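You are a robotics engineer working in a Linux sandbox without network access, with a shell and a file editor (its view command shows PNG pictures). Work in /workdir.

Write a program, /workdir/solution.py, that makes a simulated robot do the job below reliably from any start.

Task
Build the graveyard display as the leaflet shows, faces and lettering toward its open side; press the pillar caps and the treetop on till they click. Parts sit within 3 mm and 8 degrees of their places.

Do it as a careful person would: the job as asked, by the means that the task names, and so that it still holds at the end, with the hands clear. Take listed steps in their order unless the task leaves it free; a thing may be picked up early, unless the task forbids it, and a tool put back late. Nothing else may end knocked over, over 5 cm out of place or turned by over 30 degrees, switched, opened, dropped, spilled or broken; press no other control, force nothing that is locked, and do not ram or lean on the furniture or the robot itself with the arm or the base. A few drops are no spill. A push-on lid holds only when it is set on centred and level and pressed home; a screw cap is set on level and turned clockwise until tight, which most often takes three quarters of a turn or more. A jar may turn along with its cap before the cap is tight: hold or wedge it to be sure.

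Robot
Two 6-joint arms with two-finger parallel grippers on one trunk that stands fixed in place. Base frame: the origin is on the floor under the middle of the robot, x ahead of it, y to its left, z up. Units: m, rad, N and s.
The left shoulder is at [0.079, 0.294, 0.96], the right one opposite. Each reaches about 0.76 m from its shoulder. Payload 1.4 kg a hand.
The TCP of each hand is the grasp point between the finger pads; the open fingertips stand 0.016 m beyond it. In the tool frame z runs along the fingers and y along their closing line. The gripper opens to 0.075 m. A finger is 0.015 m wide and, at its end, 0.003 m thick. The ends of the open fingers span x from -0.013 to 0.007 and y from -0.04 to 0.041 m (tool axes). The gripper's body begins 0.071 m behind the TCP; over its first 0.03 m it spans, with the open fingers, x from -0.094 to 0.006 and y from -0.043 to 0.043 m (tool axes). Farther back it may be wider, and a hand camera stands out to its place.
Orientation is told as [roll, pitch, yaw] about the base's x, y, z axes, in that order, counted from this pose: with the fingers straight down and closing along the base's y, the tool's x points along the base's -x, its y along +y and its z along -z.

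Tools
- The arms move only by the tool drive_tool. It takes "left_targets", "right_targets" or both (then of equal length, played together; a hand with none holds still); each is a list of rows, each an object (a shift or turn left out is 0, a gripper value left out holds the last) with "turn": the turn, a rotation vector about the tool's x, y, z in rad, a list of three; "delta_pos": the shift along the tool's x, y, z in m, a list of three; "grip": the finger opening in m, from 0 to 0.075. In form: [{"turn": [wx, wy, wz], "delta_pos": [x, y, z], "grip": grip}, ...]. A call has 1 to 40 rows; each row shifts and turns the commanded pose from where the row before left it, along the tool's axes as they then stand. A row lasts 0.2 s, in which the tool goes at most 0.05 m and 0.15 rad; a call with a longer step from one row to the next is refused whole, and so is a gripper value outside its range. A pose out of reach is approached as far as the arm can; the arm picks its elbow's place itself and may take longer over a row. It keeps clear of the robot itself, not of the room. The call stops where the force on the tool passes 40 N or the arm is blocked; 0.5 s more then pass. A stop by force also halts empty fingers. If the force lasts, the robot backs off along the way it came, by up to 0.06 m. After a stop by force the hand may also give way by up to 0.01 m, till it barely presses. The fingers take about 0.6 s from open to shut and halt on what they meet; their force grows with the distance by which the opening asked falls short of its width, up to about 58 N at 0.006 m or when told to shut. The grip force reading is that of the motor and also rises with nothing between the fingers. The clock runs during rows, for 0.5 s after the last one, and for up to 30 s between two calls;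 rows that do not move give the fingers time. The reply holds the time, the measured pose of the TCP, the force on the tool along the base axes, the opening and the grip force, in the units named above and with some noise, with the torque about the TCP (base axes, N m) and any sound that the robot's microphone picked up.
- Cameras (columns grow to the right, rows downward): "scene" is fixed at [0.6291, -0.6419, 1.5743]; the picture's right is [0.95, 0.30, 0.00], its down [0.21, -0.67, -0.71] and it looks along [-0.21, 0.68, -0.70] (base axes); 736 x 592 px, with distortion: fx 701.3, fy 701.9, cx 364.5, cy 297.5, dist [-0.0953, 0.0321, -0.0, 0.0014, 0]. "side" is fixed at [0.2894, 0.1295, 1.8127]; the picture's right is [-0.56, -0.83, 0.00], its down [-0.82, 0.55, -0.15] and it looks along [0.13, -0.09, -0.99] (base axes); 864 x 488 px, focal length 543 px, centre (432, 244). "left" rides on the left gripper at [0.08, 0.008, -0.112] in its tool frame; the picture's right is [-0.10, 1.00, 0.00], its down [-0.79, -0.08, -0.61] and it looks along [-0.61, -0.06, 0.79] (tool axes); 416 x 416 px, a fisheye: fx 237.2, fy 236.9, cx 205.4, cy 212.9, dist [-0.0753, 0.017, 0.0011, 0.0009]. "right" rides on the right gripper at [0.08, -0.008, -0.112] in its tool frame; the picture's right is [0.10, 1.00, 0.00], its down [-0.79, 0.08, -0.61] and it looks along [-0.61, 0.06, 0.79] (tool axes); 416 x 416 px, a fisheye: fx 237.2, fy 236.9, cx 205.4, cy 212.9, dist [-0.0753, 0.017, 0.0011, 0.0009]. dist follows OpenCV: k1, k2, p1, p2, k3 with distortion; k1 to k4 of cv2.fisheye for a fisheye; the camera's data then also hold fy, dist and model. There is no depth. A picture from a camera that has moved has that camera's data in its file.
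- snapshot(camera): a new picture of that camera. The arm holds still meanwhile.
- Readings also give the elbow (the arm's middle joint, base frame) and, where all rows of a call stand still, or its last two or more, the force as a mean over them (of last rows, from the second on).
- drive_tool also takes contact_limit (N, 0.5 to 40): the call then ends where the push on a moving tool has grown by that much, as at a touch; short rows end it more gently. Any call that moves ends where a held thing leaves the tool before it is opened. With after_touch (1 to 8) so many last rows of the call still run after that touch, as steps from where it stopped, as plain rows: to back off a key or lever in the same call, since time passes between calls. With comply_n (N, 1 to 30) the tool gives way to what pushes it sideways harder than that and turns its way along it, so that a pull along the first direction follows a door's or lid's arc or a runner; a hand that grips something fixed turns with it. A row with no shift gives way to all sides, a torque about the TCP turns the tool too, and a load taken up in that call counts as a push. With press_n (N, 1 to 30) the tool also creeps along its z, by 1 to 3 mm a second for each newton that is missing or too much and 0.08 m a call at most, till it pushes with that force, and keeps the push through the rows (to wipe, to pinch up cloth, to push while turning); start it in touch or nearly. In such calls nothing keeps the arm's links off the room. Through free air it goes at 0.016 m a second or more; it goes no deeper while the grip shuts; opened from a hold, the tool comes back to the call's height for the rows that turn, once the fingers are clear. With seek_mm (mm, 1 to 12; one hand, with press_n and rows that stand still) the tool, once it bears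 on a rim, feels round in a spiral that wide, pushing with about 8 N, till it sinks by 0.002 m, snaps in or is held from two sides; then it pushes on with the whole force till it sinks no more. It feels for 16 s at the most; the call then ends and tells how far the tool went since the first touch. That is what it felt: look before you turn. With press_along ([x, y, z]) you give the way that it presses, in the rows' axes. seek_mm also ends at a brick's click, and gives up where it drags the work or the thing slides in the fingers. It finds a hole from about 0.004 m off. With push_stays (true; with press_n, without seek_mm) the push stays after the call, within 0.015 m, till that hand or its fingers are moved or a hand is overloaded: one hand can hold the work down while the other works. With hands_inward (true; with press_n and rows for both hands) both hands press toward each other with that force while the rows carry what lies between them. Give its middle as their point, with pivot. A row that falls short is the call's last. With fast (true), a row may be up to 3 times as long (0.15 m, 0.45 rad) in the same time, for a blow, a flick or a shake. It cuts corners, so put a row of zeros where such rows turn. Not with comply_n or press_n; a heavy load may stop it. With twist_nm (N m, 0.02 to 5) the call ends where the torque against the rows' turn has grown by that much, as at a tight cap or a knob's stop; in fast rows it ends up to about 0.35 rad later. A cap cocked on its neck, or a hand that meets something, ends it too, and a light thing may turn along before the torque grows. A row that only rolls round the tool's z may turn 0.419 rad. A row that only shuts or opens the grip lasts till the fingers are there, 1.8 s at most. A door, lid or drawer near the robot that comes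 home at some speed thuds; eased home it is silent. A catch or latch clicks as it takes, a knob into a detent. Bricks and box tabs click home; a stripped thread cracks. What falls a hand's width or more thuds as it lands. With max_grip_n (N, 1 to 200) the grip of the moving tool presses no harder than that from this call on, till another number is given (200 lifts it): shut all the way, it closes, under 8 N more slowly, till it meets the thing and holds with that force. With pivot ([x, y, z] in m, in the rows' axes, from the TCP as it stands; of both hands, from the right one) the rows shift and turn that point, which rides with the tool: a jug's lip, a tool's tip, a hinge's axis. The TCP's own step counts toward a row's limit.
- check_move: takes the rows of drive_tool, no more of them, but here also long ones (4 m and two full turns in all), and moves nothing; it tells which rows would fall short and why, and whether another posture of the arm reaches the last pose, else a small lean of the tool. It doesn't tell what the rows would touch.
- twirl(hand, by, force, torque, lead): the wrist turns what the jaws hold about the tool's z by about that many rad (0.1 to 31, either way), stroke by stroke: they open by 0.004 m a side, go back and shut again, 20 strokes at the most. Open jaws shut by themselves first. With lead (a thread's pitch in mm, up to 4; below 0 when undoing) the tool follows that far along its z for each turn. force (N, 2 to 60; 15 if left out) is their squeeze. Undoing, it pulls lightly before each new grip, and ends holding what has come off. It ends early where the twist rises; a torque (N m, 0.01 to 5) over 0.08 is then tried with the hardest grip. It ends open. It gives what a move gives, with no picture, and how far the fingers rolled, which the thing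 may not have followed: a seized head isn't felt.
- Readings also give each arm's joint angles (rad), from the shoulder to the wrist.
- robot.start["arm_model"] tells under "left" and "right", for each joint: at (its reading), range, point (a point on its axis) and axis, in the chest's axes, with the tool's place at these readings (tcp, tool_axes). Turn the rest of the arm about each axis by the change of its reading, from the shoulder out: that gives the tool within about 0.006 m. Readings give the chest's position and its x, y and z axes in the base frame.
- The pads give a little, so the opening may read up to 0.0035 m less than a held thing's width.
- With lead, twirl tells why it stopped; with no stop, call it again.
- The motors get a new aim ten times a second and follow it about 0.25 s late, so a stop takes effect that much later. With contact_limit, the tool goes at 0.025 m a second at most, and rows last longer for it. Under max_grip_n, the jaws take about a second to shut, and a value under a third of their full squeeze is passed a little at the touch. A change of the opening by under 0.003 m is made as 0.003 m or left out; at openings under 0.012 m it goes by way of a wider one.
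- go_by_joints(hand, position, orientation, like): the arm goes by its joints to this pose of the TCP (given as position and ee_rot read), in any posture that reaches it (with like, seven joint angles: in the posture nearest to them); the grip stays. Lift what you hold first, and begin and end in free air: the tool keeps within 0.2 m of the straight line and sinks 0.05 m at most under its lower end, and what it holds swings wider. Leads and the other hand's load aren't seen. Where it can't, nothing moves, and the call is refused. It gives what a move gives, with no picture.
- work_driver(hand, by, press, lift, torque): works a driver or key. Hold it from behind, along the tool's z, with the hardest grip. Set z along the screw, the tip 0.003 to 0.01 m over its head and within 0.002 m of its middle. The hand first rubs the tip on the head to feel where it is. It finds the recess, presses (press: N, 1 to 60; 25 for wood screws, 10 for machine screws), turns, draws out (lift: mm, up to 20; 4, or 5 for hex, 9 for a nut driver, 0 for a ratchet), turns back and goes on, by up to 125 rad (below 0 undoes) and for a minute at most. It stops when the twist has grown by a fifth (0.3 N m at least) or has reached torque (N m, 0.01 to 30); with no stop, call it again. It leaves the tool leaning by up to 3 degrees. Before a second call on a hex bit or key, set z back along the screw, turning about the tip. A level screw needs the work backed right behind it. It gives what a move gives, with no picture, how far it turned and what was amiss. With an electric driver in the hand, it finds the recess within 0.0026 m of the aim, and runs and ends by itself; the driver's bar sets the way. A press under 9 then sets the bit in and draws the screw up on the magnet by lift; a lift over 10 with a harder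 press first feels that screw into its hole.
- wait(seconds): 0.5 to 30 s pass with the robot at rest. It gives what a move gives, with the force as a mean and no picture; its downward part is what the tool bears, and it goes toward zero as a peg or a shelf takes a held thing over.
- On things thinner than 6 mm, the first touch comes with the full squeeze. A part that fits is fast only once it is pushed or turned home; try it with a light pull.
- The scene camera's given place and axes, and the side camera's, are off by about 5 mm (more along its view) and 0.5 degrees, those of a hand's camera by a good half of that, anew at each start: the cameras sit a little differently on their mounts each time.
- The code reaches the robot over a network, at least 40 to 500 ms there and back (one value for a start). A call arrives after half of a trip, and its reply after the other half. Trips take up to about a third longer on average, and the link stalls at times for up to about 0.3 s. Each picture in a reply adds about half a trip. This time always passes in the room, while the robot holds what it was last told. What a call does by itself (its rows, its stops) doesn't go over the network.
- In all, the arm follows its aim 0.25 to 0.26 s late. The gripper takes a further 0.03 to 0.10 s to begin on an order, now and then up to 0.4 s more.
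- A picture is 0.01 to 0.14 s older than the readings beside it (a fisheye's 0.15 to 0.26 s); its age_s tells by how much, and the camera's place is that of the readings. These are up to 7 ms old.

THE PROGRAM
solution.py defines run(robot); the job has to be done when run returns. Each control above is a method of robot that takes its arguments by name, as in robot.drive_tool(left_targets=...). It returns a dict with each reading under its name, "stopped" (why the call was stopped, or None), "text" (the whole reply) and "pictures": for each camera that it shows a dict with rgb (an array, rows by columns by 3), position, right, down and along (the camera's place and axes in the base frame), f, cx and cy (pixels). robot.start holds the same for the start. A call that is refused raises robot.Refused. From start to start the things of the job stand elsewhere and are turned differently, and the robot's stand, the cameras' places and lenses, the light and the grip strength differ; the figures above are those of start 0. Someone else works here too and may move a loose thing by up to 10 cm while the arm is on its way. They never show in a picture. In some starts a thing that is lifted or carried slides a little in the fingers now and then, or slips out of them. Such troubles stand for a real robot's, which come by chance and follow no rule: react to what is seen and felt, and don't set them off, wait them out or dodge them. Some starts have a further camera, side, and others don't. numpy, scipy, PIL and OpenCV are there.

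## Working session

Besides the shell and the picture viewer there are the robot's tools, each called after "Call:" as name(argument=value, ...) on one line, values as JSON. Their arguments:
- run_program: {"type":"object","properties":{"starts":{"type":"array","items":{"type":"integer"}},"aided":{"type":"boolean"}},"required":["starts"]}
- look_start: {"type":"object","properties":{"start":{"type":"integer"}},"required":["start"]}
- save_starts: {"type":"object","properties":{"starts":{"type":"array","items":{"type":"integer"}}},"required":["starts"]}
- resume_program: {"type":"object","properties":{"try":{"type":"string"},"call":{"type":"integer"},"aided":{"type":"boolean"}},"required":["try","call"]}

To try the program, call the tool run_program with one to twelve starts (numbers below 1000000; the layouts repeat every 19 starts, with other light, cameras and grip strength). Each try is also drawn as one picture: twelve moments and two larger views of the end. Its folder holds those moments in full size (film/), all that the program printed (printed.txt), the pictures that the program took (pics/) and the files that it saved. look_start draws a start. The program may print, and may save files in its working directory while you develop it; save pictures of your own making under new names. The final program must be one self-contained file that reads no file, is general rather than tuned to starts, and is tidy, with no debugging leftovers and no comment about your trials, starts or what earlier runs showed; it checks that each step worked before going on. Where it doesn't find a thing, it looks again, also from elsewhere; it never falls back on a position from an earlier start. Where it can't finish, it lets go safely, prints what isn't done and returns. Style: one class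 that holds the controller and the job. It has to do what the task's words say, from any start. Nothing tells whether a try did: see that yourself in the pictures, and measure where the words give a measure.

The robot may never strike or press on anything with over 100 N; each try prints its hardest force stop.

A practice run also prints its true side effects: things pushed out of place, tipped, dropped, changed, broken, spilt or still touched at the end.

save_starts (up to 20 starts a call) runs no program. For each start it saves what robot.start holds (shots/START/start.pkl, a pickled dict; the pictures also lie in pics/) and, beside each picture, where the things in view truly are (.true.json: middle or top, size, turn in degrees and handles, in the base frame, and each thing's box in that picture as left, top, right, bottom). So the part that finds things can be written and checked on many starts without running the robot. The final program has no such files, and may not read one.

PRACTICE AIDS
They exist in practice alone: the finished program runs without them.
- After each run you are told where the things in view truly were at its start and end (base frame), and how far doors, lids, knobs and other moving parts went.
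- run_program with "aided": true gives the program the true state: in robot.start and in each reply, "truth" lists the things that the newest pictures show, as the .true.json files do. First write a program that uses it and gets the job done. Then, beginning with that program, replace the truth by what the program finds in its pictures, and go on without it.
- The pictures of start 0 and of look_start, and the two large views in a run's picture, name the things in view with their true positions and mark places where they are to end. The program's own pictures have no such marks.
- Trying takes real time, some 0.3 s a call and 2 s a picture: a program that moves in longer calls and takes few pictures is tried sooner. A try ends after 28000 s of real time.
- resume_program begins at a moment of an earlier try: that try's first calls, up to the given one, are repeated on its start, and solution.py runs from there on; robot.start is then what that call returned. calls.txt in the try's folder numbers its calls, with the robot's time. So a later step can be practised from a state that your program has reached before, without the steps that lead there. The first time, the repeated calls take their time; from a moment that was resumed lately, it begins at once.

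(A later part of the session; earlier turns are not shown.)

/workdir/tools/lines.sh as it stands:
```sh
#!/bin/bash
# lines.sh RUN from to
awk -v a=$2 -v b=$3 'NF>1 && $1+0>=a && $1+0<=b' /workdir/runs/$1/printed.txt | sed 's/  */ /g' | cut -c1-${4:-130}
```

Call:
run_program(starts=[312,313,314,315,316,317,318,319,320,321,322,323])

```text
start 312: the program ran to its end; ended at 1413 s after 613 calls; force stops 0; side effects: none; picture: runs/068_start312/film.png
truly, at the start (base frame, m): display plinth middle [0.595, 0.121, 0.753], turned -93.0 degrees; stone pillar middle [0.419, 0.39, 0.772], turned 149.0 degrees; stone pillar middle [0.5, 0.363, 0.772], turned -5.0 degrees; stone pillar middle [0.464, 0.301, 0.772], turned -54.0 degrees; stone pillar middle [0.396, 0.236, 0.772], turned 110.0 degrees; fence panel middle [0.635, 0.305, 0.766], turned -90.0 degrees; fence panel middle [0.597, 0.305, 0.766], turned -90.0 degrees; fence panel middle [0.559, 0.305, 0.766], turned -90.0 degrees; headstone middle [0.454, -0.126, 0.767], turned -126.0 degrees; stone cross middle [0.6, -0.091, 0.773], turned -90.0 degrees; tree trunk middle [0.6, -0.145, 0.78], turned -90.0 degrees; moss mound middle [0.431, -0.07, 0.753], turned 176.0 degrees; orange model pumpkin middle [0.39, -0.019, 0.755], turned 92.0 degrees; yellow model pumpkin middle [0.468, 0.127, 0.752], turned -55.0 degrees; model ghost middle [0.543, 0.0, 0.76], turned -116.0 degrees; tiny doll middle [0.494, -0.02, 0.762], turned -154.0 degrees
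truly, at the end (base frame, m): display plinth middle [0.451, 0.127, 0.753], turned -91.0 degrees; stone pillar middle [0.518, 0.058, 0.776], turned 179.0 degrees; stone pillar middle [0.382, 0.06, 0.776], turned -1.0 degrees; stone pillar middle [0.384, 0.196, 0.776], turned -91.0 degrees; stone pillar middle [0.52, 0.194, 0.776], turned 89.0 degrees; fence panel middle [0.45, 0.059, 0.778], turned 179.0 degrees; fence panel middle [0.453, 0.195, 0.778], turned 179.0 degrees; fence panel middle [0.519, 0.126, 0.778], turned 89.0 degrees; headstone middle [0.489, 0.122, 0.771], turned -92.0 degrees; stone cross middle [0.489, 0.085, 0.773], turned -90.0 degrees; tree trunk middle [0.488, 0.163, 0.779], turned -44.0 degrees; moss mound middle [0.455, 0.122, 0.757], turned 89.0 degrees; orange model pumpkin middle [0.445, 0.086, 0.771], turned 94.0 degrees; yellow model pumpkin middle [0.41, 0.163, 0.768], turned -60.0 degrees; model ghost middle [0.45, 0.165, 0.776], turned -92.0 degrees; tiny doll middle [0.403, 0.122, 0.778], turned -90.0 degrees

start 313: the program ran to its end; ended at 1828 s after 830 calls; force stops 0; side effects: none; picture: runs/068_start313/film.png
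truly, at the start (base frame, m): display plinth middle [0.615, 0.004, 0.753], turned -85.0 degrees; stone pillar middle [0.442, 0.208, 0.772], turned 154.0 degrees; stone pillar middle [0.534, 0.183, 0.772], turned 24.0 degrees; stone pillar middle [0.804, 0.235, 0.772], turned 28.0 degrees; stone pillar middle [0.491, 0.225, 0.772], turned -103.0 degrees; fence panel middle [0.685, 0.205, 0.766], turned -90.0 degrees; fence panel middle [0.647, 0.205, 0.766], turned -90.0 degrees; fence panel middle [0.609, 0.205, 0.766], turned -90.0 degrees; headstone middle [0.492, 0.065, 0.767], turned -175.0 degrees; stone cross middle [0.65, -0.191, 0.773], turned -90.0 degrees; tree trunk middle [0.65, -0.245, 0.78], turned -90.0 degrees; moss mound middle [0.531, -0.196, 0.753], turned -41.0 degrees; orange model pumpkin middle [0.438, -0.261, 0.755], turned -95.0 degrees; yellow model pumpkin middle [0.439, -0.032, 0.752], turned -13.0 degrees; model ghost middle [0.493, -0.012, 0.76], turned 170.0 degrees; tiny doll middle [0.569, -0.251, 0.762], turned -30.0 degrees
truly, at the end (base frame, m): display plinth middle [0.487, 0.01, 0.753], turned -84.0 degrees; stone pillar middle [0.547, 0.085, 0.776], turned -174.0 degrees; stone pillar middle [0.412, 0.07, 0.776], turned 6.0 degrees; stone pillar middle [0.427, -0.066, 0.776], turned 6.0 degrees; stone pillar middle [0.563, -0.05, 0.776], turned -84.0 degrees; fence panel middle [0.479, 0.077, 0.778], turned 6.0 degrees; fence panel middle [0.495, -0.058, 0.778], turned 6.0 degrees; fence panel middle [0.555, 0.017, 0.778], turned -83.0 degrees; headstone middle [0.526, 0.01, 0.771], turned -83.0 degrees; stone cross middle [0.53, -0.027, 0.773], turned -84.0 degrees; tree trunk middle [0.519, 0.049, 0.779], turned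 -56.0 degrees; moss mound middle [0.492, 0.006, 0.757], turned 97.0 degrees; orange model pumpkin middle [0.486, -0.031, 0.771], turned 111.0 degrees; yellow model pumpkin middle [0.442, 0.041, 0.768], turned 159.0 degrees; model ghost middle [0.481, 0.047, 0.776], turned -83.0 degrees; tiny doll middle [0.44, -0.001, 0.778], turned -84.0 degrees

start 314: the program ran to its end; ended at 1674 s after 726 calls; force stops 0; side effects: none; picture: runs/068_start314/film.png
truly, at the start (base frame, m): display plinth middle [0.645, 0.046, 0.753], turned -95.0 degrees; stone pillar middle [0.464, 0.19, 0.772], turned 2.0 degrees; stone pillar middle [0.523, 0.325, 0.772], turned 10.0 degrees; stone pillar middle [0.55, 0.267, 0.772], turned 120.0 degrees; stone pillar middle [0.525, 0.167, 0.772], turned -103.0 degrees; fence panel middle [0.685, 0.255, 0.766], turned -90.0 degrees; fence panel middle [0.647, 0.255, 0.766], turned -90.0 degrees; fence panel middle [0.609, 0.255, 0.766], turned -90.0 degrees; headstone middle [0.413, 0.189, 0.767], turned -87.0 degrees; stone cross middle [0.65, -0.141, 0.773], turned -90.0 degrees; tree trunk middle [0.65, -0.195, 0.78], turned -90.0 degrees; moss mound middle [0.472, 0.119, 0.753], turned 68.0 degrees; orange model pumpkin middle [0.528, -0.189, 0.755], turned -29.0 degrees; yellow model pumpkin middle [0.529, -0.086, 0.752], turned -163.0 degrees; model ghost middle [0.528, -0.136, 0.76], turned 107.0 degrees; tiny doll middle [0.71, -0.094, 0.762], turned -59.0 degrees
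truly, at the end (base frame, m): display plinth middle [0.487, 0.05, 0.753], turned -93.0 degrees; stone pillar middle [0.559, 0.115, 0.776], turned -3.0 degrees; stone pillar middle [0.552, -0.021, 0.776], turned -3.0 degrees; stone pillar middle [0.416, -0.015, 0.776], turned 87.0 degrees; stone pillar middle [0.422, 0.121, 0.776], turned 87.0 degrees; fence panel middle [0.49, 0.118, 0.778], turned -3.0 degrees; fence panel middle [0.485, -0.018, 0.778], turned -3.0 degrees; fence panel middle [0.555, 0.047, 0.778], turned -93.0 degrees; headstone middle [0.525, 0.044, 0.771], turned -93.0 degrees; stone cross middle [0.523, 0.006, 0.773], turned -93.0 degrees; tree trunk middle [0.525, 0.084, 0.779], turned -61.0 degrees; moss mound middle [0.491, 0.045, 0.757], turned -93.0 degrees; orange model pumpkin middle [0.48, 0.009, 0.771], turned -165.0 degrees; yellow model pumpkin middle [0.447, 0.087, 0.768], turned -123.0 degrees; model ghost middle [0.488, 0.088, 0.776], turned -94.0 degrees; tiny doll middle [0.438, 0.047, 0.778], turned -92.0 degrees

start 315: the program ran to its end; ended at 1329 s after 657 calls; force stops 0; side effects: none; picture: runs/068_start315/film.png
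truly, at the start (base frame, m): display plinth middle [0.545, 0.077, 0.753], turned -97.0 degrees; stone pillar middle [0.444, 0.347, 0.772], turned 5.0 degrees; stone pillar middle [0.454, 0.225, 0.772], turned 66.0 degrees; stone pillar middle [0.375, 0.27, 0.772], turned 3.0 degrees; stone pillar middle [0.676, 0.336, 0.772], turned 88.0 degrees; fence panel middle [0.635, 0.255, 0.766], turned -90.0 degrees; fence panel middle [0.597, 0.255, 0.766], turned -90.0 degrees; fence panel middle [0.559, 0.255, 0.766], turned -90.0 degrees; headstone middle [0.483, -0.145, 0.767], turned -160.0 degrees; stone cross middle [0.6, -0.141, 0.773], turned -90.0 degrees; tree trunk middle [0.6, -0.195, 0.78], turned -90.0 degrees; moss mound middle [0.664, -0.06, 0.753], turned 73.0 degrees; orange model pumpkin middle [0.398, 0.046, 0.755], turned 96.0 degrees; yellow model pumpkin middle [0.385, 0.112, 0.752], turned 1.0 degrees; model ghost middle [0.411, -0.134, 0.76], turned 99.0 degrees; tiny doll middle [0.668, -0.181, 0.762], turned 165.0 degrees
truly, at the end (base frame, m): display plinth middle [0.45, 0.039, 0.753], turned -96.0 degrees; stone pillar middle [0.524, 0.1, 0.776], turned -6.0 degrees; stone pillar middle [0.511, -0.035, 0.776], turned 84.0 degrees; stone pillar middle [0.389, 0.113, 0.776], turned -5.0 degrees; stone pillar middle [0.376, -0.022, 0.776], turned -6.0 degrees; fence panel middle [0.444, -0.029, 0.778], turned -5.0 degrees; fence panel middle [0.457, 0.107, 0.778], turned -6.0 degrees; fence panel middle [0.518, 0.033, 0.778], turned -96.0 degrees; headstone middle [0.488, 0.031, 0.771], turned -96.0 degrees; stone cross middle [0.484, -0.006, 0.773], turned -96.0 degrees; tree trunk middle [0.49, 0.071, 0.779], turned 11.0 degrees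; moss mound middle [0.454, 0.035, 0.757], turned 84.0 degrees; orange model pumpkin middle [0.441, -0.001, 0.771], turned 90.0 degrees; yellow model pumpkin middle [0.412, 0.079, 0.768], turned -164.0 degrees; model ghost middle [0.451, 0.077, 0.776], turned -96.0 degrees; tiny doll middle [0.402, 0.038, 0.778], turned -94.0 degrees

start 316: the program ran to its end; ended at 1315 s after 572 calls; force stops 0; side effects: none; picture: runs/068_start316/film.png
truly, at the start (base frame, m): display plinth middle [0.452, 0.124, 0.753], turned -89.0 degrees; stone pillar middle [0.404, 0.416, 0.772], turned 75.0 degrees; stone pillar middle [0.309, 0.263, 0.772], turned -4.0 degrees; stone pillar middle [0.606, 0.354, 0.772], turned -170.0 degrees; stone pillar middle [0.35, 0.243, 0.772], turned 163.0 degrees; fence panel middle [0.535, 0.305, 0.766], turned -90.0 degrees; fence panel middle [0.497, 0.305, 0.766], turned -90.0 degrees; fence panel middle [0.459, 0.305, 0.766], turned -90.0 degrees; headstone middle [0.521, -0.247, 0.767], turned 119.0 degrees; stone cross middle [0.5, -0.091, 0.773], turned -90.0 degrees; tree trunk middle [0.5, -0.145, 0.78], turned -90.0 degrees; moss mound middle [0.573, 0.123, 0.753], turned -12.0 degrees; orange model pumpkin middle [0.377, -0.045, 0.755], turned 12.0 degrees; yellow model pumpkin middle [0.571, 0.043, 0.752], turned -152.0 degrees; model ghost middle [0.304, -0.001, 0.76], turned -12.0 degrees; tiny doll middle [0.314, 0.182, 0.762], turned -76.0 degrees
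truly, at the end (base frame, m): display plinth middle [0.452, 0.123, 0.753], turned -89.0 degrees; stone pillar middle [0.519, 0.192, 0.776], turned 91.0 degrees; stone pillar middle [0.521, 0.056, 0.776], turned 91.0 degrees; stone pillar middle [0.385, 0.054, 0.776], turned 91.0 degrees; stone pillar middle [0.383, 0.19, 0.776], turned 91.0 degrees; fence panel middle [0.454, 0.055, 0.778], turned -179.0 degrees; fence panel middle [0.451, 0.191, 0.778], turned -179.0 degrees; fence panel middle [0.521, 0.124, 0.778], turned 91.0 degrees; headstone middle [0.49, 0.12, 0.771], turned -89.0 degrees; stone cross middle [0.491, 0.082, 0.773], turned -88.0 degrees; tree trunk middle [0.488, 0.16, 0.779], turned -58.0 degrees; moss mound middle [0.456, 0.119, 0.757], turned -89.0 degrees; orange model pumpkin middle [0.447, 0.082, 0.771], turned -144.0 degrees; yellow model pumpkin middle [0.41, 0.158, 0.768], turned -124.0 degrees; model ghost middle [0.45, 0.161, 0.776], turned -90.0 degrees; tiny doll middle [0.403, 0.117, 0.778], turned -91.0 degrees

start 317: the program ran to its end; ended at 1386 s after 601 calls; force stops 0; side effects: none; picture: runs/068_start317/film.png
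truly, at the start (base frame, m): display plinth middle [0.376, 0.064, 0.753], turned -86.0 degrees; stone pillar middle [0.293, 0.188, 0.772], turned -106.0 degrees; stone pillar middle [0.313, 0.292, 0.772], turned 161.0 degrees; stone pillar middle [0.544, 0.345, 0.772], turned -51.0 degrees; stone pillar middle [0.59, 0.304, 0.772], turned 29.0 degrees; fence panel middle [0.485, 0.255, 0.766], turned -90.0 degrees; fence panel middle [0.447, 0.255, 0.766], turned -90.0 degrees; fence panel middle [0.409, 0.255, 0.766], turned -90.0 degrees; headstone middle [0.375, -0.125, 0.767], turned 29.0 degrees; stone cross middle [0.45, -0.141, 0.773], turned -90.0 degrees; tree trunk middle [0.45, -0.195, 0.78], turned -90.0 degrees; moss mound middle [0.235, 0.027, 0.753], turned -140.0 degrees; orange model pumpkin middle [0.294, -0.089, 0.755], turned -107.0 degrees; yellow model pumpkin middle [0.509, -0.147, 0.752], turned 106.0 degrees; model ghost middle [0.363, -0.236, 0.76], turned -176.0 degrees; tiny doll middle [0.354, -0.168, 0.762], turned -3.0 degrees
truly, at the end (base frame, m): display plinth middle [0.375, 0.063, 0.753], turned -86.0 degrees; stone pillar middle [0.448, 0.0, 0.776], turned 4.0 degrees; stone pillar middle [0.439, 0.136, 0.776], turned 94.0 degrees; stone pillar middle [0.303, 0.127, 0.776], turned -176.0 degrees; stone pillar middle [0.312, -0.009, 0.776], turned 4.0 degrees; fence panel middle [0.381, -0.005, 0.778], turned 4.0 degrees; fence panel middle [0.371, 0.131, 0.778], turned 4.0 degrees; fence panel middle [0.443, 0.068, 0.778], turned -86.0 degrees; headstone middle [0.414, 0.062, 0.771], turned -86.0 degrees; stone cross middle [0.416, 0.024, 0.773], turned -86.0 degrees; tree trunk middle [0.41, 0.102, 0.779], turned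 -38.0 degrees; moss mound middle [0.38, 0.059, 0.757], turned -86.0 degrees; orange model pumpkin middle [0.372, 0.022, 0.771], turned 104.0 degrees; yellow model pumpkin middle [0.332, 0.096, 0.768], turned -41.0 degrees; model ghost middle [0.371, 0.101, 0.776], turned -84.0 degrees; tiny doll middle [0.327, 0.054, 0.778], turned -86.0 degrees

start 318: the program ran to its end; ended at 1340 s after 676 calls; force stops 0; side effects: none; picture: runs/068_start318/film.png
truly, at the start (base frame, m): display plinth middle [0.628, 0.05, 0.753], turned -85.0 degrees; stone pillar middle [0.47, 0.09, 0.772], turned -4.0 degrees; stone pillar middle [0.518, 0.202, 0.772], turned 145.0 degrees; stone pillar middle [0.473, 0.355, 0.772], turned -124.0 degrees; stone pillar middle [0.475, -0.022, 0.772], turned -178.0 degrees; fence panel middle [0.685, 0.255, 0.766], turned -90.0 degrees; fence panel middle [0.647, 0.255, 0.766], turned -90.0 degrees; fence panel middle [0.609, 0.255, 0.766], turned -90.0 degrees; headstone middle [0.491, -0.072, 0.767], turned -62.0 degrees; stone cross middle [0.65, -0.141, 0.773], turned -90.0 degrees; tree trunk middle [0.65, -0.195, 0.78], turned -90.0 degrees; moss mound middle [0.44, -0.18, 0.753], turned -103.0 degrees; orange model pumpkin middle [0.589, -0.103, 0.755], turned 155.0 degrees; yellow model pumpkin middle [0.431, -0.014, 0.752], turned -44.0 degrees; model ghost middle [0.506, 0.252, 0.76], turned 99.0 degrees; tiny doll middle [0.445, -0.126, 0.762], turned -110.0 degrees
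truly, at the end (base frame, m): display plinth middle [0.483, 0.086, 0.753], turned -86.0 degrees; stone pillar middle [0.546, 0.159, 0.776], turned 4.0 degrees; stone pillar middle [0.41, 0.149, 0.776], turned 94.0 degrees; stone pillar middle [0.556, 0.023, 0.776], turned -176.0 degrees; stone pillar middle [0.42, 0.013, 0.776], turned -176.0 degrees; fence panel middle [0.477, 0.153, 0.778], turned 4.0 degrees; fence panel middle [0.489, 0.018, 0.778], turned 4.0 degrees; fence panel middle [0.551, 0.091, 0.778], turned -86.0 degrees; headstone middle [0.522, 0.085, 0.771], turned -86.0 degrees; stone cross middle [0.524, 0.047, 0.773], turned -83.0 degrees; tree trunk middle [0.517, 0.124, 0.779], turned -62.0 degrees; moss mound middle [0.488, 0.082, 0.757], turned -86.0 degrees; orange model pumpkin middle [0.481, 0.045, 0.771], turned 174.0 degrees; yellow model pumpkin middle [0.439, 0.119, 0.768], turned 151.0 degrees; model ghost middle [0.478, 0.123, 0.776], turned -87.0 degrees; tiny doll middle [0.435, 0.077, 0.778], turned -85.0 degrees

start 319: the program ran to its end; ended at 1240 s after 637 calls; force stops 0; side effects: none; picture: runs/068_start319/film.png
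truly, at the start (base frame, m): display plinth middle [0.605, -0.022, 0.753], turned 82.0 degrees; stone pillar middle [0.531, 0.159, 0.772], turned 28.0 degrees; stone pillar middle [0.485, 0.028, 0.772], turned -173.0 degrees; stone pillar middle [0.484, 0.118, 0.772], turned -16.0 degrees; stone pillar middle [0.458, 0.188, 0.772], turned -152.0 degrees; fence panel middle [0.685, 0.155, 0.766], turned -90.0 degrees; fence panel middle [0.647, 0.155, 0.766], turned -90.0 degrees; fence panel middle [0.609, 0.155, 0.766], turned -90.0 degrees; headstone middle [0.443, -0.177, 0.767], turned 121.0 degrees; stone cross middle [0.65, -0.241, 0.773], turned -90.0 degrees; tree trunk middle [0.65, -0.295, 0.78], turned -90.0 degrees; moss mound middle [0.554, -0.244, 0.753], turned 33.0 degrees; orange model pumpkin middle [0.461, -0.039, 0.755], turned -43.0 degrees; yellow model pumpkin middle [0.694, -0.209, 0.752], turned 82.0 degrees; model ghost middle [0.448, -0.104, 0.76], turned -173.0 degrees; tiny doll middle [0.46, -0.274, 0.762], turned -44.0 degrees
truly, at the end (base frame, m): display plinth middle [0.485, 0.007, 0.753], turned 83.0 degrees; stone pillar middle [0.562, 0.066, 0.776], turned 83.0 degrees; stone pillar middle [0.544, -0.069, 0.776], turned 173.0 degrees; stone pillar middle [0.426, 0.083, 0.776], turned -7.0 degrees; stone pillar middle [0.41, -0.052, 0.776], turned 173.0 degrees; fence panel middle [0.494, 0.074, 0.778], turned -7.0 degrees; fence panel middle [0.477, -0.061, 0.778], turned -7.0 degrees; fence panel middle [0.418, 0.015, 0.778], turned -97.0 degrees; headstone middle [0.448, 0.016, 0.771], turned 83.0 degrees; stone cross middle [0.453, 0.053, 0.773], turned -97.0 degrees; tree trunk middle [0.446, -0.024, 0.779], turned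 -26.0 degrees; moss mound middle [0.482, 0.011, 0.757], turned 83.0 degrees; orange model pumpkin middle [0.497, 0.047, 0.771], turned 49.0 degrees; yellow model pumpkin middle [0.523, -0.033, 0.768], turned 81.0 degrees; model ghost middle [0.483, -0.03, 0.776], turned 83.0 degrees; tiny doll middle [0.535, 0.007, 0.778], turned 79.0 degrees

start 320: the program ran to its end; ended at 1245 s after 619 calls; force stops 0; side effects: none; picture: runs/068_start320/film.png
truly, at the start (base frame, m): display plinth middle [0.546, 0.081, 0.753], turned -92.0 degrees; stone pillar middle [0.662, 0.352, 0.772], turned 143.0 degrees; stone pillar middle [0.357, 0.262, 0.772], turned -5.0 degrees; stone pillar middle [0.418, 0.228, 0.772], turned 111.0 degrees; stone pillar middle [0.448, 0.307, 0.772], turned 26.0 degrees; fence panel middle [0.585, 0.255, 0.766], turned -90.0 degrees; fence panel middle [0.547, 0.255, 0.766], turned -90.0 degrees; fence panel middle [0.509, 0.255, 0.766], turned -90.0 degrees; headstone middle [0.481, -0.067, 0.767], turned 153.0 degrees; stone cross middle [0.55, -0.141, 0.773], turned -90.0 degrees; tree trunk middle [0.55, -0.195, 0.78], turned -90.0 degrees; moss mound middle [0.363, 0.001, 0.753], turned 126.0 degrees; orange model pumpkin middle [0.439, -0.196, 0.755], turned -5.0 degrees; yellow model pumpkin middle [0.613, -0.16, 0.752], turned 120.0 degrees; model ghost middle [0.471, -0.113, 0.76], turned -153.0 degrees; tiny doll middle [0.368, -0.14, 0.762], turned -112.0 degrees
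truly, at the end (base frame, m): display plinth middle [0.421, 0.059, 0.753], turned -91.0 degrees; stone pillar middle [0.352, -0.007, 0.776], turned 89.0 degrees; stone pillar middle [0.491, 0.125, 0.776], turned -2.0 degrees; stone pillar middle [0.488, -0.01, 0.776], turned 89.0 degrees; stone pillar middle [0.355, 0.129, 0.776], turned -1.0 degrees; fence panel middle [0.42, -0.009, 0.778], turned -1.0 degrees; fence panel middle [0.423, 0.127, 0.778], turned -2.0 degrees; fence panel middle [0.489, 0.057, 0.778], turned -91.0 degrees; headstone middle [0.46, 0.055, 0.771], turned -91.0 degrees; stone cross middle [0.458, 0.017, 0.773], turned -91.0 degrees; tree trunk middle [0.458, 0.095, 0.779], turned -52.0 degrees; moss mound middle [0.425, 0.055, 0.757], turned 89.0 degrees; orange model pumpkin middle [0.414, 0.018, 0.771], turned -145.0 degrees; yellow model pumpkin middle [0.381, 0.096, 0.768], turned 174.0 degrees; model ghost middle [0.42, 0.098, 0.776], turned -89.0 degrees; tiny doll middle [0.372, 0.054, 0.778], turned -91.0 degrees

start 321: the program ran to its end; ended at 1469 s after 651 calls; force stops 0; side effects: none; picture: runs/068_start321/film.png
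truly, at the start (base frame, m): display plinth middle [0.567, 0.113, 0.753], turned -90.0 degrees; stone pillar middle [0.413, 0.227, 0.772], turned -149.0 degrees; stone pillar middle [0.507, 0.285, 0.772], turned -49.0 degrees; stone pillar middle [0.499, -0.02, 0.772], turned 74.0 degrees; stone pillar middle [0.503, 0.348, 0.772], turned -59.0 degrees; fence panel middle [0.635, 0.305, 0.766], turned -90.0 degrees; fence panel middle [0.597, 0.305, 0.766], turned -90.0 degrees; fence panel middle [0.559, 0.305, 0.766], turned -90.0 degrees; headstone middle [0.485, 0.231, 0.767], turned -91.0 degrees; stone cross middle [0.6, -0.091, 0.773], turned -90.0 degrees; tree trunk middle [0.6, -0.145, 0.78], turned -90.0 degrees; moss mound middle [0.447, 0.149, 0.753], turned -76.0 degrees; orange model pumpkin middle [0.386, -0.088, 0.755], turned 97.0 degrees; yellow model pumpkin middle [0.378, -0.159, 0.752], turned -115.0 degrees; model ghost middle [0.64, -0.183, 0.76], turned -165.0 degrees; tiny doll middle [0.645, -0.011, 0.762], turned -144.0 degrees
truly, at the end (base frame, m): display plinth middle [0.449, 0.119, 0.753], turned -88.0 degrees; stone pillar middle [0.515, 0.189, 0.776], turned -178.0 degrees; stone pillar middle [0.379, 0.185, 0.776], turned -88.0 degrees; stone pillar middle [0.383, 0.049, 0.776], turned 2.0 degrees; stone pillar middle [0.519, 0.053, 0.776], turned -88.0 degrees; fence panel middle [0.45, 0.051, 0.778], turned 2.0 degrees; fence panel middle [0.447, 0.186, 0.778], turned 2.0 degrees; fence panel middle [0.518, 0.121, 0.778], turned 91.0 degrees; headstone middle [0.487, 0.116, 0.771], turned -88.0 degrees; stone cross middle [0.488, 0.078, 0.773], turned -88.0 degrees; tree trunk middle [0.484, 0.156, 0.779], turned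 26.0 degrees; moss mound middle [0.453, 0.115, 0.757], turned -88.0 degrees; orange model pumpkin middle [0.444, 0.078, 0.771], turned 119.0 degrees; yellow model pumpkin middle [0.406, 0.154, 0.768], turned -48.0 degrees; model ghost middle [0.446, 0.156, 0.776], turned -88.0 degrees; tiny doll middle [0.401, 0.112, 0.778], turned -87.0 degrees

start 322: the program ran to its end; ended at 1459 s after 600 calls; force stops 0; side effects: none; picture: runs/068_start322/film.png
truly, at the start (base frame, m): display plinth middle [0.532, 0.053, 0.753], turned -88.0 degrees; stone pillar middle [0.433, 0.291, 0.772], turned -168.0 degrees; stone pillar middle [0.696, 0.331, 0.772], turned -170.0 degrees; stone pillar middle [0.329, 0.241, 0.772], turned 118.0 degrees; stone pillar middle [0.42, 0.243, 0.772], turned 129.0 degrees; fence panel middle [0.585, 0.255, 0.766], turned -90.0 degrees; fence panel middle [0.547, 0.255, 0.766], turned -90.0 degrees; fence panel middle [0.509, 0.255, 0.766], turned -90.0 degrees; headstone middle [0.39, -0.119, 0.767], turned 172.0 degrees; stone cross middle [0.55, -0.141, 0.773], turned -90.0 degrees; tree trunk middle [0.55, -0.195, 0.78], turned -90.0 degrees; moss mound middle [0.377, -0.012, 0.753], turned -31.0 degrees; orange model pumpkin middle [0.436, -0.174, 0.755], turned 153.0 degrees; yellow model pumpkin middle [0.334, -0.124, 0.752], turned 95.0 degrees; model ghost middle [0.449, 0.19, 0.76], turned -137.0 degrees; tiny doll middle [0.594, -0.071, 0.762], turned -107.0 degrees
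truly, at the end (base frame, m): display plinth middle [0.438, 0.049, 0.753], turned -87.0 degrees; stone pillar middle [0.366, 0.114, 0.776], turned -177.0 degrees; stone pillar middle [0.373, -0.022, 0.776], turned 93.0 degrees; stone pillar middle [0.502, 0.12, 0.776], turned -177.0 degrees; stone pillar middle [0.509, -0.016, 0.776], turned 93.0 degrees; fence panel middle [0.441, -0.019, 0.778], turned 3.0 degrees; fence panel middle [0.434, 0.116, 0.778], turned 3.0 degrees; fence panel middle [0.505, 0.052, 0.778], turned -87.0 degrees; headstone middle [0.476, 0.047, 0.771], turned -87.0 degrees; stone cross middle [0.478, 0.009, 0.773], turned -87.0 degrees; tree trunk middle [0.473, 0.086, 0.779], turned -65.0 degrees; moss mound middle [0.442, 0.045, 0.757], turned -87.0 degrees; orange model pumpkin middle [0.434, 0.008, 0.771], turned -23.0 degrees; yellow model pumpkin middle [0.394, 0.083, 0.768], turned -55.0 degrees; model ghost middle [0.434, 0.086, 0.776], turned -90.0 degrees; tiny doll middle [0.39, 0.041, 0.778], turned -88.0 degrees

start 323: the program ran to its end; ended at 1430 s after 625 calls; force stops 0; side effects: none; picture: runs/068_start323/film.png
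truly, at the start (base frame, m): display plinth middle [0.567, 0.063, 0.753], turned -90.0 degrees; stone pillar middle [0.355, 0.227, 0.772], turned 8.0 degrees; stone pillar middle [0.445, 0.305, 0.772], turned 159.0 degrees; stone pillar middle [0.509, 0.186, 0.772], turned 110.0 degrees; stone pillar middle [0.401, 0.273, 0.772], turned 6.0 degrees; fence panel middle [0.635, 0.255, 0.766], turned -90.0 degrees; fence panel middle [0.597, 0.255, 0.766], turned -90.0 degrees; fence panel middle [0.559, 0.255, 0.766], turned -90.0 degrees; headstone middle [0.524, -0.148, 0.767], turned -7.0 degrees; stone cross middle [0.6, -0.141, 0.773], turned -90.0 degrees; tree trunk middle [0.6, -0.195, 0.78], turned -90.0 degrees; moss mound middle [0.517, -0.09, 0.753], turned -38.0 degrees; orange model pumpkin middle [0.456, -0.201, 0.755], turned -29.0 degrees; yellow model pumpkin middle [0.404, 0.213, 0.752], turned -120.0 degrees; model ghost middle [0.388, -0.084, 0.76], turned -57.0 degrees; tiny doll middle [0.715, -0.146, 0.762], turned -45.0 degrees
truly, at the end (base frame, m): display plinth middle [0.451, 0.028, 0.753], turned -88.0 degrees; stone pillar middle [0.38, 0.093, 0.776], turned 2.0 degrees; stone pillar middle [0.521, -0.038, 0.776], turned -178.0 degrees; stone pillar middle [0.385, -0.042, 0.776], turned 2.0 degrees; stone pillar middle [0.517, 0.098, 0.776], turned 2.0 degrees; fence panel middle [0.452, -0.041, 0.778], turned 2.0 degrees; fence panel middle [0.448, 0.095, 0.778], turned 2.0 degrees; fence panel middle [0.519, 0.029, 0.778], turned -88.0 degrees; headstone middle [0.489, 0.025, 0.771], turned -88.0 degrees; stone cross middle [0.49, -0.013, 0.773], turned -88.0 degrees; tree trunk middle [0.486, 0.065, 0.779], turned -66.0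 degrees; moss mound middle [0.455, 0.023, 0.757], turned 92.0 degrees; orange model pumpkin middle [0.446, -0.013, 0.771], turned 13.0 degrees; yellow model pumpkin middle [0.407, 0.063, 0.768], turned -178.0 degrees; model ghost middle [0.448, 0.066, 0.776], turned -90.0 degrees; tiny doll middle [0.403, 0.02, 0.778], turned -88.0 degrees
```

```bash
cd /workdir; python tools/brief.py 068 0; for r in runs/068_start3*; do echo -n "$(grep -c "snap" $r/printed.txt) "; done; python tools/ends.py 068 2
```

```text
== 068_start312
   The graveyard display is built. 
   613 END t 1413.1 cpu 107 real 1344 mem 247 plans 24
== 068_start313
367 PLAN t835 front left pillar [533.5 178.7] left cost 0.6 to front left pillar tilts 10 10 w18 z37 lean False
   390 TROUBLE no way to move the pillar 
401 PLAN t899 front right pillar [822.5 244.6] left cost 2.6 to front right pillar tilts 68 54 w18 z45 lean False
   446 TROUBLE the pillar does not go in 
499 PLAN t1092 left fence [685.5 200.5] left cost 7.8 to left fence tilts 32 20 w4 z39 lean True
   511 ! stopped in row 5 (left hand): the arm was blocked; the commanded pose is now the measured one ['stopped in row 5 (left hand): the arm was blocke 
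   512 ! stopped in row 5 (left hand): the arm was blocked; the commanded pose is now the measured one ['stopped in row 5 (left hand): the arm was blocke 
   513 ! stopped in row 5 (left hand): the arm was blocked; the commanded pose is now the measured one ['stopped in row 5 (left hand): the arm was blocke  (more of these hidden)
616 PLAN t1364 back right cap [444.0 -241.8] right cost 4.5 to back right cap tilts 22 22 w23 z7 lean False
   638 ! stopped in row 5 (right hand): the arm was blocked; the commanded pose is now the measured one ['stopped in row 5 (right hand): the arm was bloc 
   658 ! stopped in row 5 (right hand): the arm was blocked; the commanded pose is now the measured one ['stopped in row 5 (right hand): the arm was bloc 
729 PLAN t1597 treetop [476.4 -127.0] right cost 7.8 to treetop tilts 27 60 w17 z6 lean False
   755 TROUBLE the treetop is not held as it should be 
756 PLAN t1658 treetop [520.6 46.6] right cost 7.3 to treetop tilts 66 65 w17 z5 lean False
   778 TROUBLE the treetop is not held as it should be 
   The graveyard display is built. 
   830 END t 1828.2 cpu 159 real 1911 mem 257 plans 33
== 068_start314
   23 GAP trunk [654.5 -197.6 744.0] -639/746 
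   The graveyard display is built. 
   726 END t 1673.8 cpu 116 real 1653 mem 251 plans 26
== 068_start315
   1 456 PLACED trunk [0.1 0.5 -4.4 0.5 -2.1 -0.0] False 4 4
   The graveyard display is built. 
   657 END t 1329.5 cpu 118 real 1352 mem 246 plans 26
== 068_start316
   The graveyard display is built. 
   572 END t 1314.9 cpu 119 real 1316 mem 258 plans 23
== 068_start317
   The graveyard display is built. 
   601 END t 1386.3 cpu 130 real 1376 mem 251 plans 24
== 068_start318
   The graveyard display is built. 
   676 END t 1339.8 cpu 108 real 1378 mem 247 plans 24
== 068_start319
   The graveyard display is built. 
   637 END t 1239.7 cpu 99 real 1269 mem 245 plans 24
== 068_start320
556 PLAN t1090 treetop [374.9 -87.2] left cost 6.0 to treetop tilts 33 51 w17 z4 lean False
   559 TROUBLE there is no room for the hand 
561 PLAN t1110 treetop [376.7 -84.7] left cost 9.4 to treetop tilts 36 54 w17 z6 lean False
   570 TROUBLE there is no room for the hand 
   The graveyard display is built. 
   619 END t 1245.2 cpu 114 real 1259 mem 246 plans 27
== 068_start321
266 PLAN t621 trunk [598.0 -137.3] right cost 1.6 to trunk tilts 40 40 w14 z54 lean False
   269 TROUBLE there is no room for the hand 
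   The graveyard display is built. 
   651 END t 1468.9 cpu 111 real 1418 mem 248 plans 26
== 068_start322
   38 GAP cap [393.1 84.5 740.0] -842/970 
   The graveyard display is built. 
   600 END t 1459.0 cpu 113 real 1401 mem 258 plans 22
== 068_start323
   The graveyard display is built. 
   625 END t 1430.0 cpu 100 real 1405 mem 246 plans 23
5 5 5 5 5 5 5 5 5 5 5 5 
```

View /workdir/tmp/a.png

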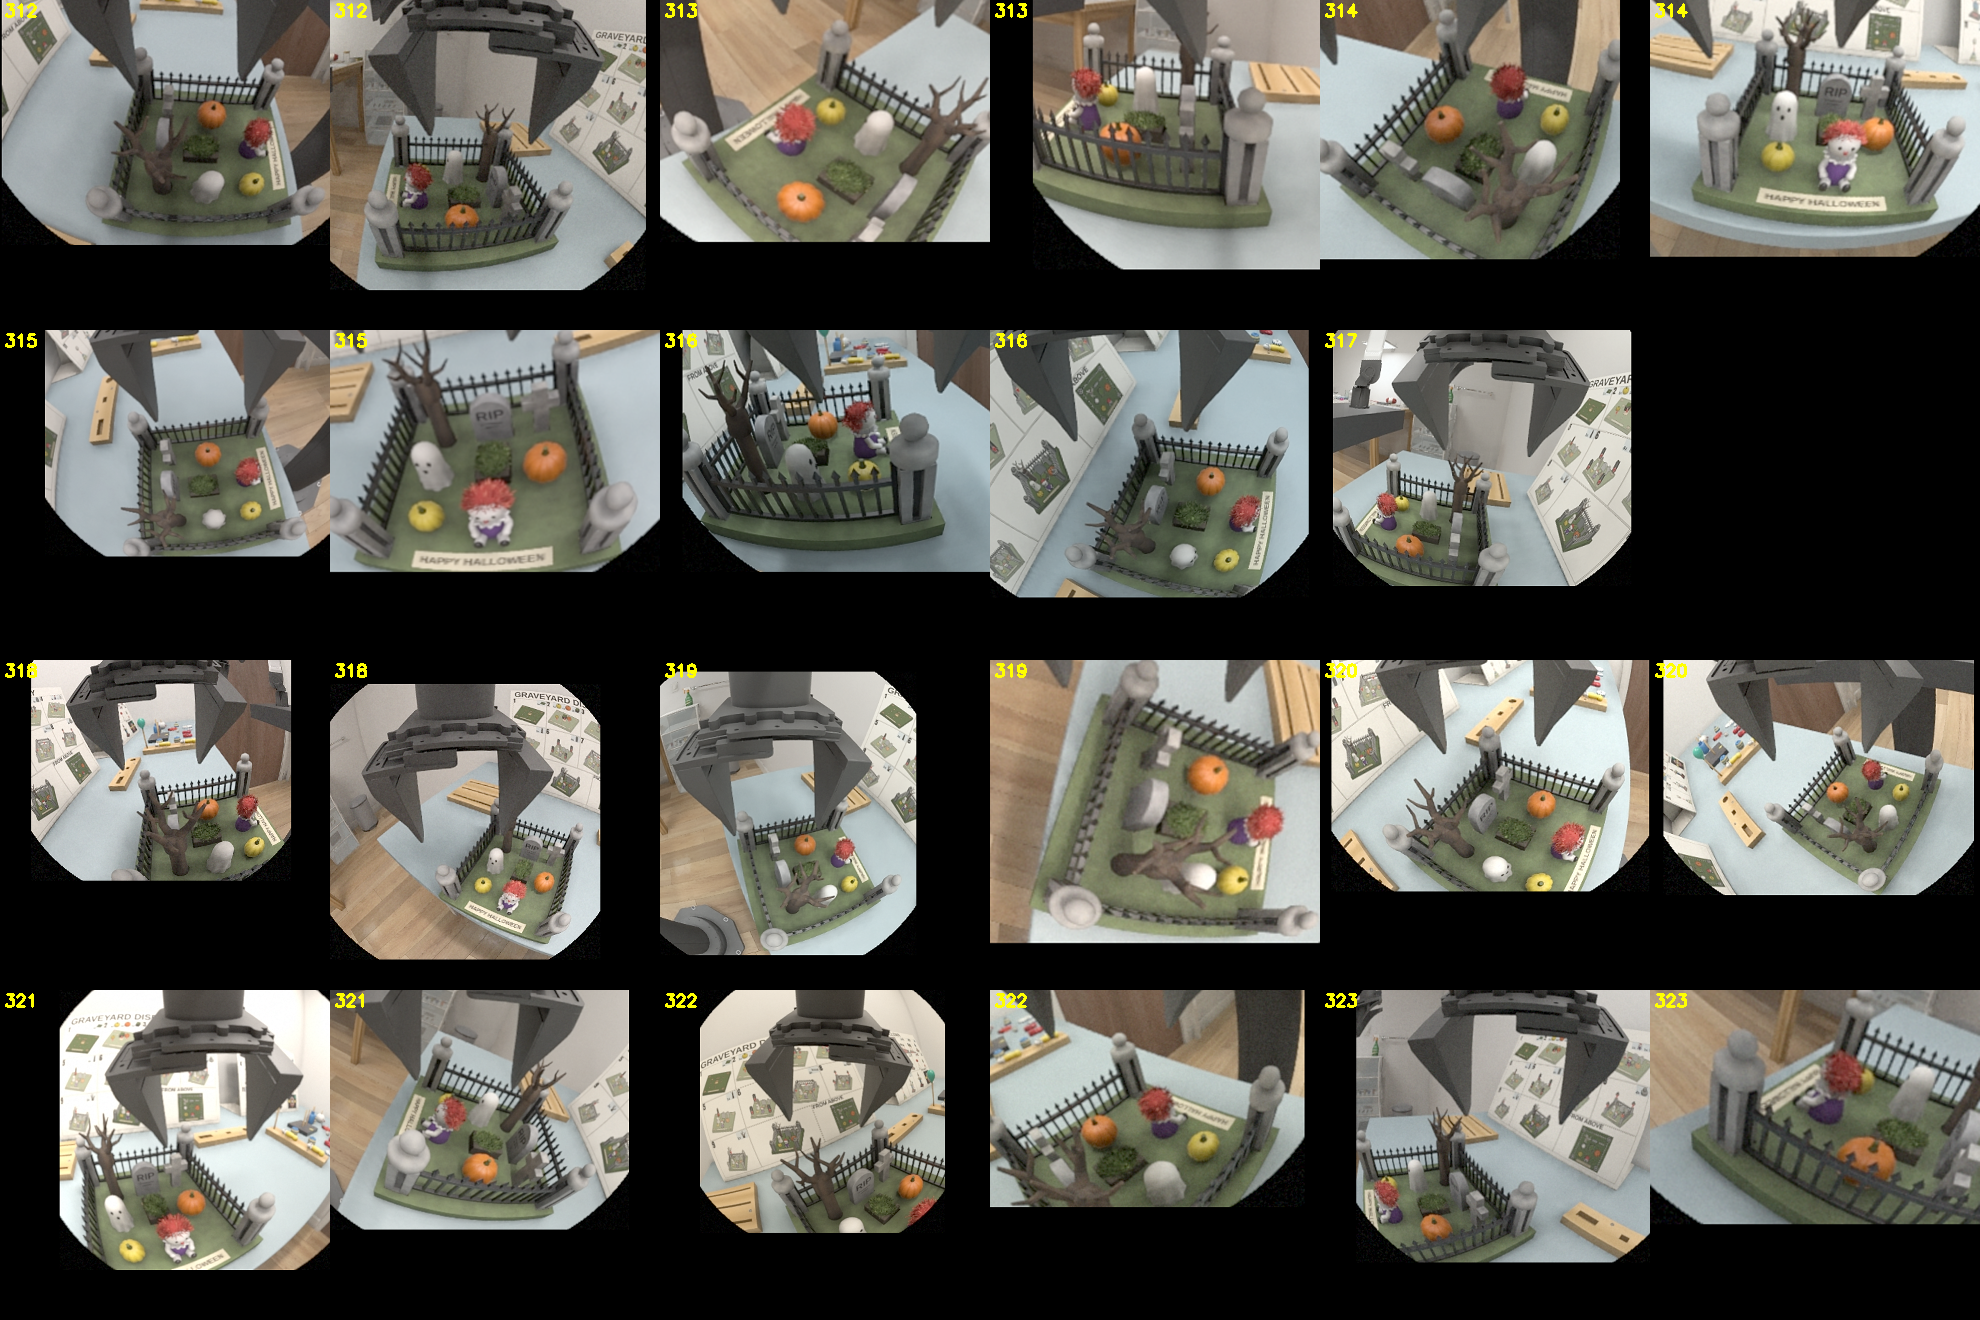

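```bash
cd /workdir; tools/lines.sh 068_start313 745 800 120; tools/lines.sh 068_start313 499 530 110; tools/lines.sh 068_start315 440 480 120 | grep -i "trunk\|PLAN"
```

```text
745 try [4.1 2.3 0.0] aside [0.0 0.0] F 2.1
748 hover [0.3 -0.0 1.6] aside [-0.2 0.0] F 0.0
749 try [2.9 1.9 -0.3] aside [-0.2 0.0] F 2.0
752 hover [0.2 0.1 2.5] aside [-0.8 -0.5] F 0.4
753 try [0.7 -1.6 -5.9] aside [-0.8 -0.5] F 0.5
755 treetop q0.95 s1.3 b1.00 held [6.5 0.2 13.9]
755 treetop q0.95 s0.8 b1.00 held [6.5 0.2 13.9]
755 TROUBLE the treetop is not held as it should be
756 PLAN t1658 cpu140 treetop [520.6 46.6] right cost 7.3 to treetop tilts 66 65 w17 z5 lean False
758 plinth q0.54 s2.4 b0.03 
758 treetop q0.55 s0.9 b1.00 held [6.6 0.2 13.6]
758 trunk q0.32 s1.8 b0.70 
760 hover [-0.2 0.0 7.0] aside [0.0 0.0] F 0.84
761 plinth q0.62 s1.8 b0.04 
761 treetop q0.54 s0.8 b1.00 held [6.5 0.2 13.6]
761 trunk q0.53 s3.1 b0.27 
763 hover [0.1 -0.1 1.6] aside [0.0 0.0] F 0.6
764 try [2.7 1.9 0.2] aside [0.0 0.0] F 1.0
767 hover [0.5 0.2 1.7] aside [0.5 0.2] F -0.4
768 try [2.7 1.7 -0.4] aside [0.5 0.2] F 1.1
771 hover [-0.4 -0.2 1.3] aside [-0.5 -0.2] F -0.5
772 try [1.1 1.2 -0.5] aside [-0.5 -0.2] F 1.1
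775 hover [-1.6 -1.4 0.6] aside [-1.2 -0.8] F 1.2
776 try [-1.5 -0.8 -5.8] aside [-1.2 -0.8] F 0.2
778 treetop q0.98 s0.8 b1.00 held [6.7 0.1 13.4]
778 treetop q0.98 s0.5 b1.00 held [6.7 0.1 13.4]
778 TROUBLE the treetop is not held as it should be
779 PLAN t1697 cpu142 aside treetop [518.7 46.1] right cost 1.6 DUMP [441.4 -212.0 759.2]
781 treetop q0.26 s1.1 b1.00 held [6.7 0.1 13.4]
785 treetop q0.13 s3.3 b0.66 
785 PLAN t1710 cpu146 treetop [441.8 -219.0] right cost 9.8 to treetop tilts 15 73 w17 z4 lean False
787 treetop q0.14 s0.8 b0.73 
789 landed [-3.4 -1.5 -1.4 -0.2 0.8 -0.3] [-1.2 0.7 2.1]
792 landed [-0.0 0.7 1.0 -0.2 -0.0 -0.4] [0.7 0.3 1.1]
793 grip 16.0 of 17.0, 58.7 N
795 treetop q0.26 s1.9 b1.00 held [3.5 0.0 11.7]
797 plinth q0.52 s3.7 b0.10 
797 treetop q0.56 s1.1 b1.00 held [3.6 0.1 11.4]
797 trunk q0.64 s2.1 b-0.05 
799 hover [-0.3 -0.6 6.2] aside [0.0 0.0] F 0.47
800 treetop q0.52 s0.9 b1.00 held [3.6 0.1 11.5]
800 trunk q1.05 s1.2 b-0.35 
499 plinth q0.21 s1.2 b0.47 
499 fence q0.30 s2.3 b0.48 
499 PLACED back fence [0.4 0.4 0.0 1.1 -0.0 -2.2] True
499 PLAN t1092 cpu76 left fence [685.5 200.5] left cost 7.8 to left fence tilts 32 20 w4 z39 lean True
501 fence q0.63 s4.0 b0.58 
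503 landed [0.0 0.3 0.9 0.1 -0.1 -0.2] [-2.3 0.8 -0.2]
504 soft 5.40 31.30
504 grip 5.4 of 4.0, 31.3 N
505 pull 2.50 5.40 31.20 [0.3 -0.1 1.5 -0.0 -0.1 -0.0]
506 pull 3.20 5.40 30.60 [0.4 0.1 2.2 -0.0 -0.1 0.0]
507 pull 3.90 5.40 30.40 [0.2 0.1 2.7 -0.0 0.0 0.0]
508 pull 4.60 5.40 30.10 [0.3 0.4 2.8 -0.0 -0.0 0.0]
509 pull 5.30 5.10 29.50 [0.5 0.4 3.9 0.0 0.0 0.1]
510 pull 6.00 5.10 28.30 [0.3 0.5 4.5 -0.0 0.1 0.0]
511 ! stopped in row 5 (left hand): the arm was blocked; the commanded pose is now the measured one ['stopped 
511 pull 6.70 4.80 27.80 [-1.6 0.7 2.5 -0.0 0.6 0.1]
512 ! stopped in row 5 (left hand): the arm was blocked; the commanded pose is now the measured one ['stopped 
512 pull 7.40 4.80 26.80 [-1.9 0.8 2.7 -0.0 0.7 0.1]
513 ! stopped in row 5 (left hand): the arm was blocked; the commanded pose is now the measured one ['stopped 
513 pull 8.10 4.50 26.30 [-2.7 0.3 2.7 -0.1 0.8 0.2]
514 ! stopped in row 5 (left hand): the arm was blocked; the commanded pose is now the measured one ['stopped 
514 pull 8.80 3.50 18.80 [-7.7 -0.1 4.7 -0.0 1.9 -0.0]
515 pull 9.50 3.50 16.50 [48.6 -8.4 85.5 -1.9 -15.8 -1.1]
518 swing 4 0 22.29
518 fence q0.39 s1.1 b1.00 held [14.0 0.0 51.2]
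520 plinth q0.27 s1.4 b0.49 
520 swing 4 4 39.90
520 fence q0.26 s0.7 b1.00 held [13.2 -0.1 52.7]
520 pillar q0.14 s0.5 b0.39 
520 pillar q0.16 s1.4 b0.62 
522 hover [-0.1 -0.9 7.1] aside [0.0 0.0] F -0.41
523 plinth q0.29 s1.1 b0.46 
523 swing 0 0 0.00
523 fence q0.25 s0.3 b1.00 held [13.1 -0.2 52.8]
523 pillar q0.17 s0.4 b0.38 
523 pillar q0.22 s0.3 b0.55 
525 hover [-1.4 1.7 0.8] aside [0.0 0.0] F -0.8
528 hover [0.2 -0.1 -0.1] aside [0.0 0.0] F -0.2
529 try [0.4 -1.1 -6.9] aside [0.0 0.0] F 0.4
449 opinion trunk q0.14 s2.1 b0.73 [-0.6 nan nan 3.6 3.2 nan]
451 opinion trunk q0.07 s1.9 b0.73 [-1.1 0.9 nan 0.5 1.2 nan]
454 opinion trunk q0.28 s4.3 b0.39 [nan -0.4 -4.6 -0.2 -6.1 nan]
456 opinion trunk q0.21 s3.3 b0.70 [nan 0.8 -3.6 1.0 -3.8 nan]
456 PLACED trunk [0.1 0.5 -4.4 0.5 -2.1 -0.0] False 4 4
456 PLAN t914 cpu82 trunk [488.7 70.7] left cost 1.0 to trunk tilts 22 20 w14 z54 lean False
459 trunk q0.08 s1.7 b0.78 
464 trunk q0.11 s2.1 b1.00 held [20.4 0.0 60.6]
466 trunk q0.11 s1.1 b1.00 held [18.6 -0.3 59.5]
469 trunk q0.08 s1.1 b1.00 held [18.9 -0.3 58.9]
474 trunk q0.09 s1.4 b1.00 held [19.2 -0.2 58.6]
477 trunk q0.13 s1.9 b0.67 
477 PLACED trunk [-0.1 -0.2 -0.1 0.8 -2.0 0.1] True
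479 opinion trunk q0.09 s2.0 b0.63 [-0.9 0.3 nan -0.9 0.6 nan]
```

```bash
cd /workdir; cat tools/pic.py | head -20; python tools/pic.py 068_start313 755 761 778 800 full
```

```text
import sys,glob,cv2,numpy as np
sys.path.insert(0,'/workdir/tools'); from tile import tile
# pic.py RUN call... : the pictures taken at these calls (snapshot calls), cropped
d='/workdir/runs/'+sys.argv[1]; snaps=[int(l.split()[0]) for l in open(d+'/calls.txt') if 'snapshot' in l]
fs=[f for f in sorted(glob.glob(d+'/pics/*.png'),key=lambda f:int(f.split('/')[-1].split('_')[0]) if f.split('/')[-1][0].isdigit() else 0) if '/000_' not in f and '_end' not in f]
full='full' in sys.argv; snaps=snaps[-len(fs):]; ims=[]; names=[]
for n in [int(x) for x in sys.argv[2:] if x!='full']:
    k=int(np.argmin(np.abs(np.array(snaps)-n))); im=cv2.imread(fs[k])[::-1,::-1]
    im=im if full else cv2.resize(im[120:340,100:320],None,fx=1.5,fy=1.5,interpolation=cv2.INTER_CUBIC)
    ims.append((255*(im/255.)**.7).astype('uint8')); names.append(str(snaps[k]))
print(len(fs),len(snaps)); cv2.imwrite('/workdir/tmp/a.png',tile(ims,4 if not full else 3,names))
198 198
```

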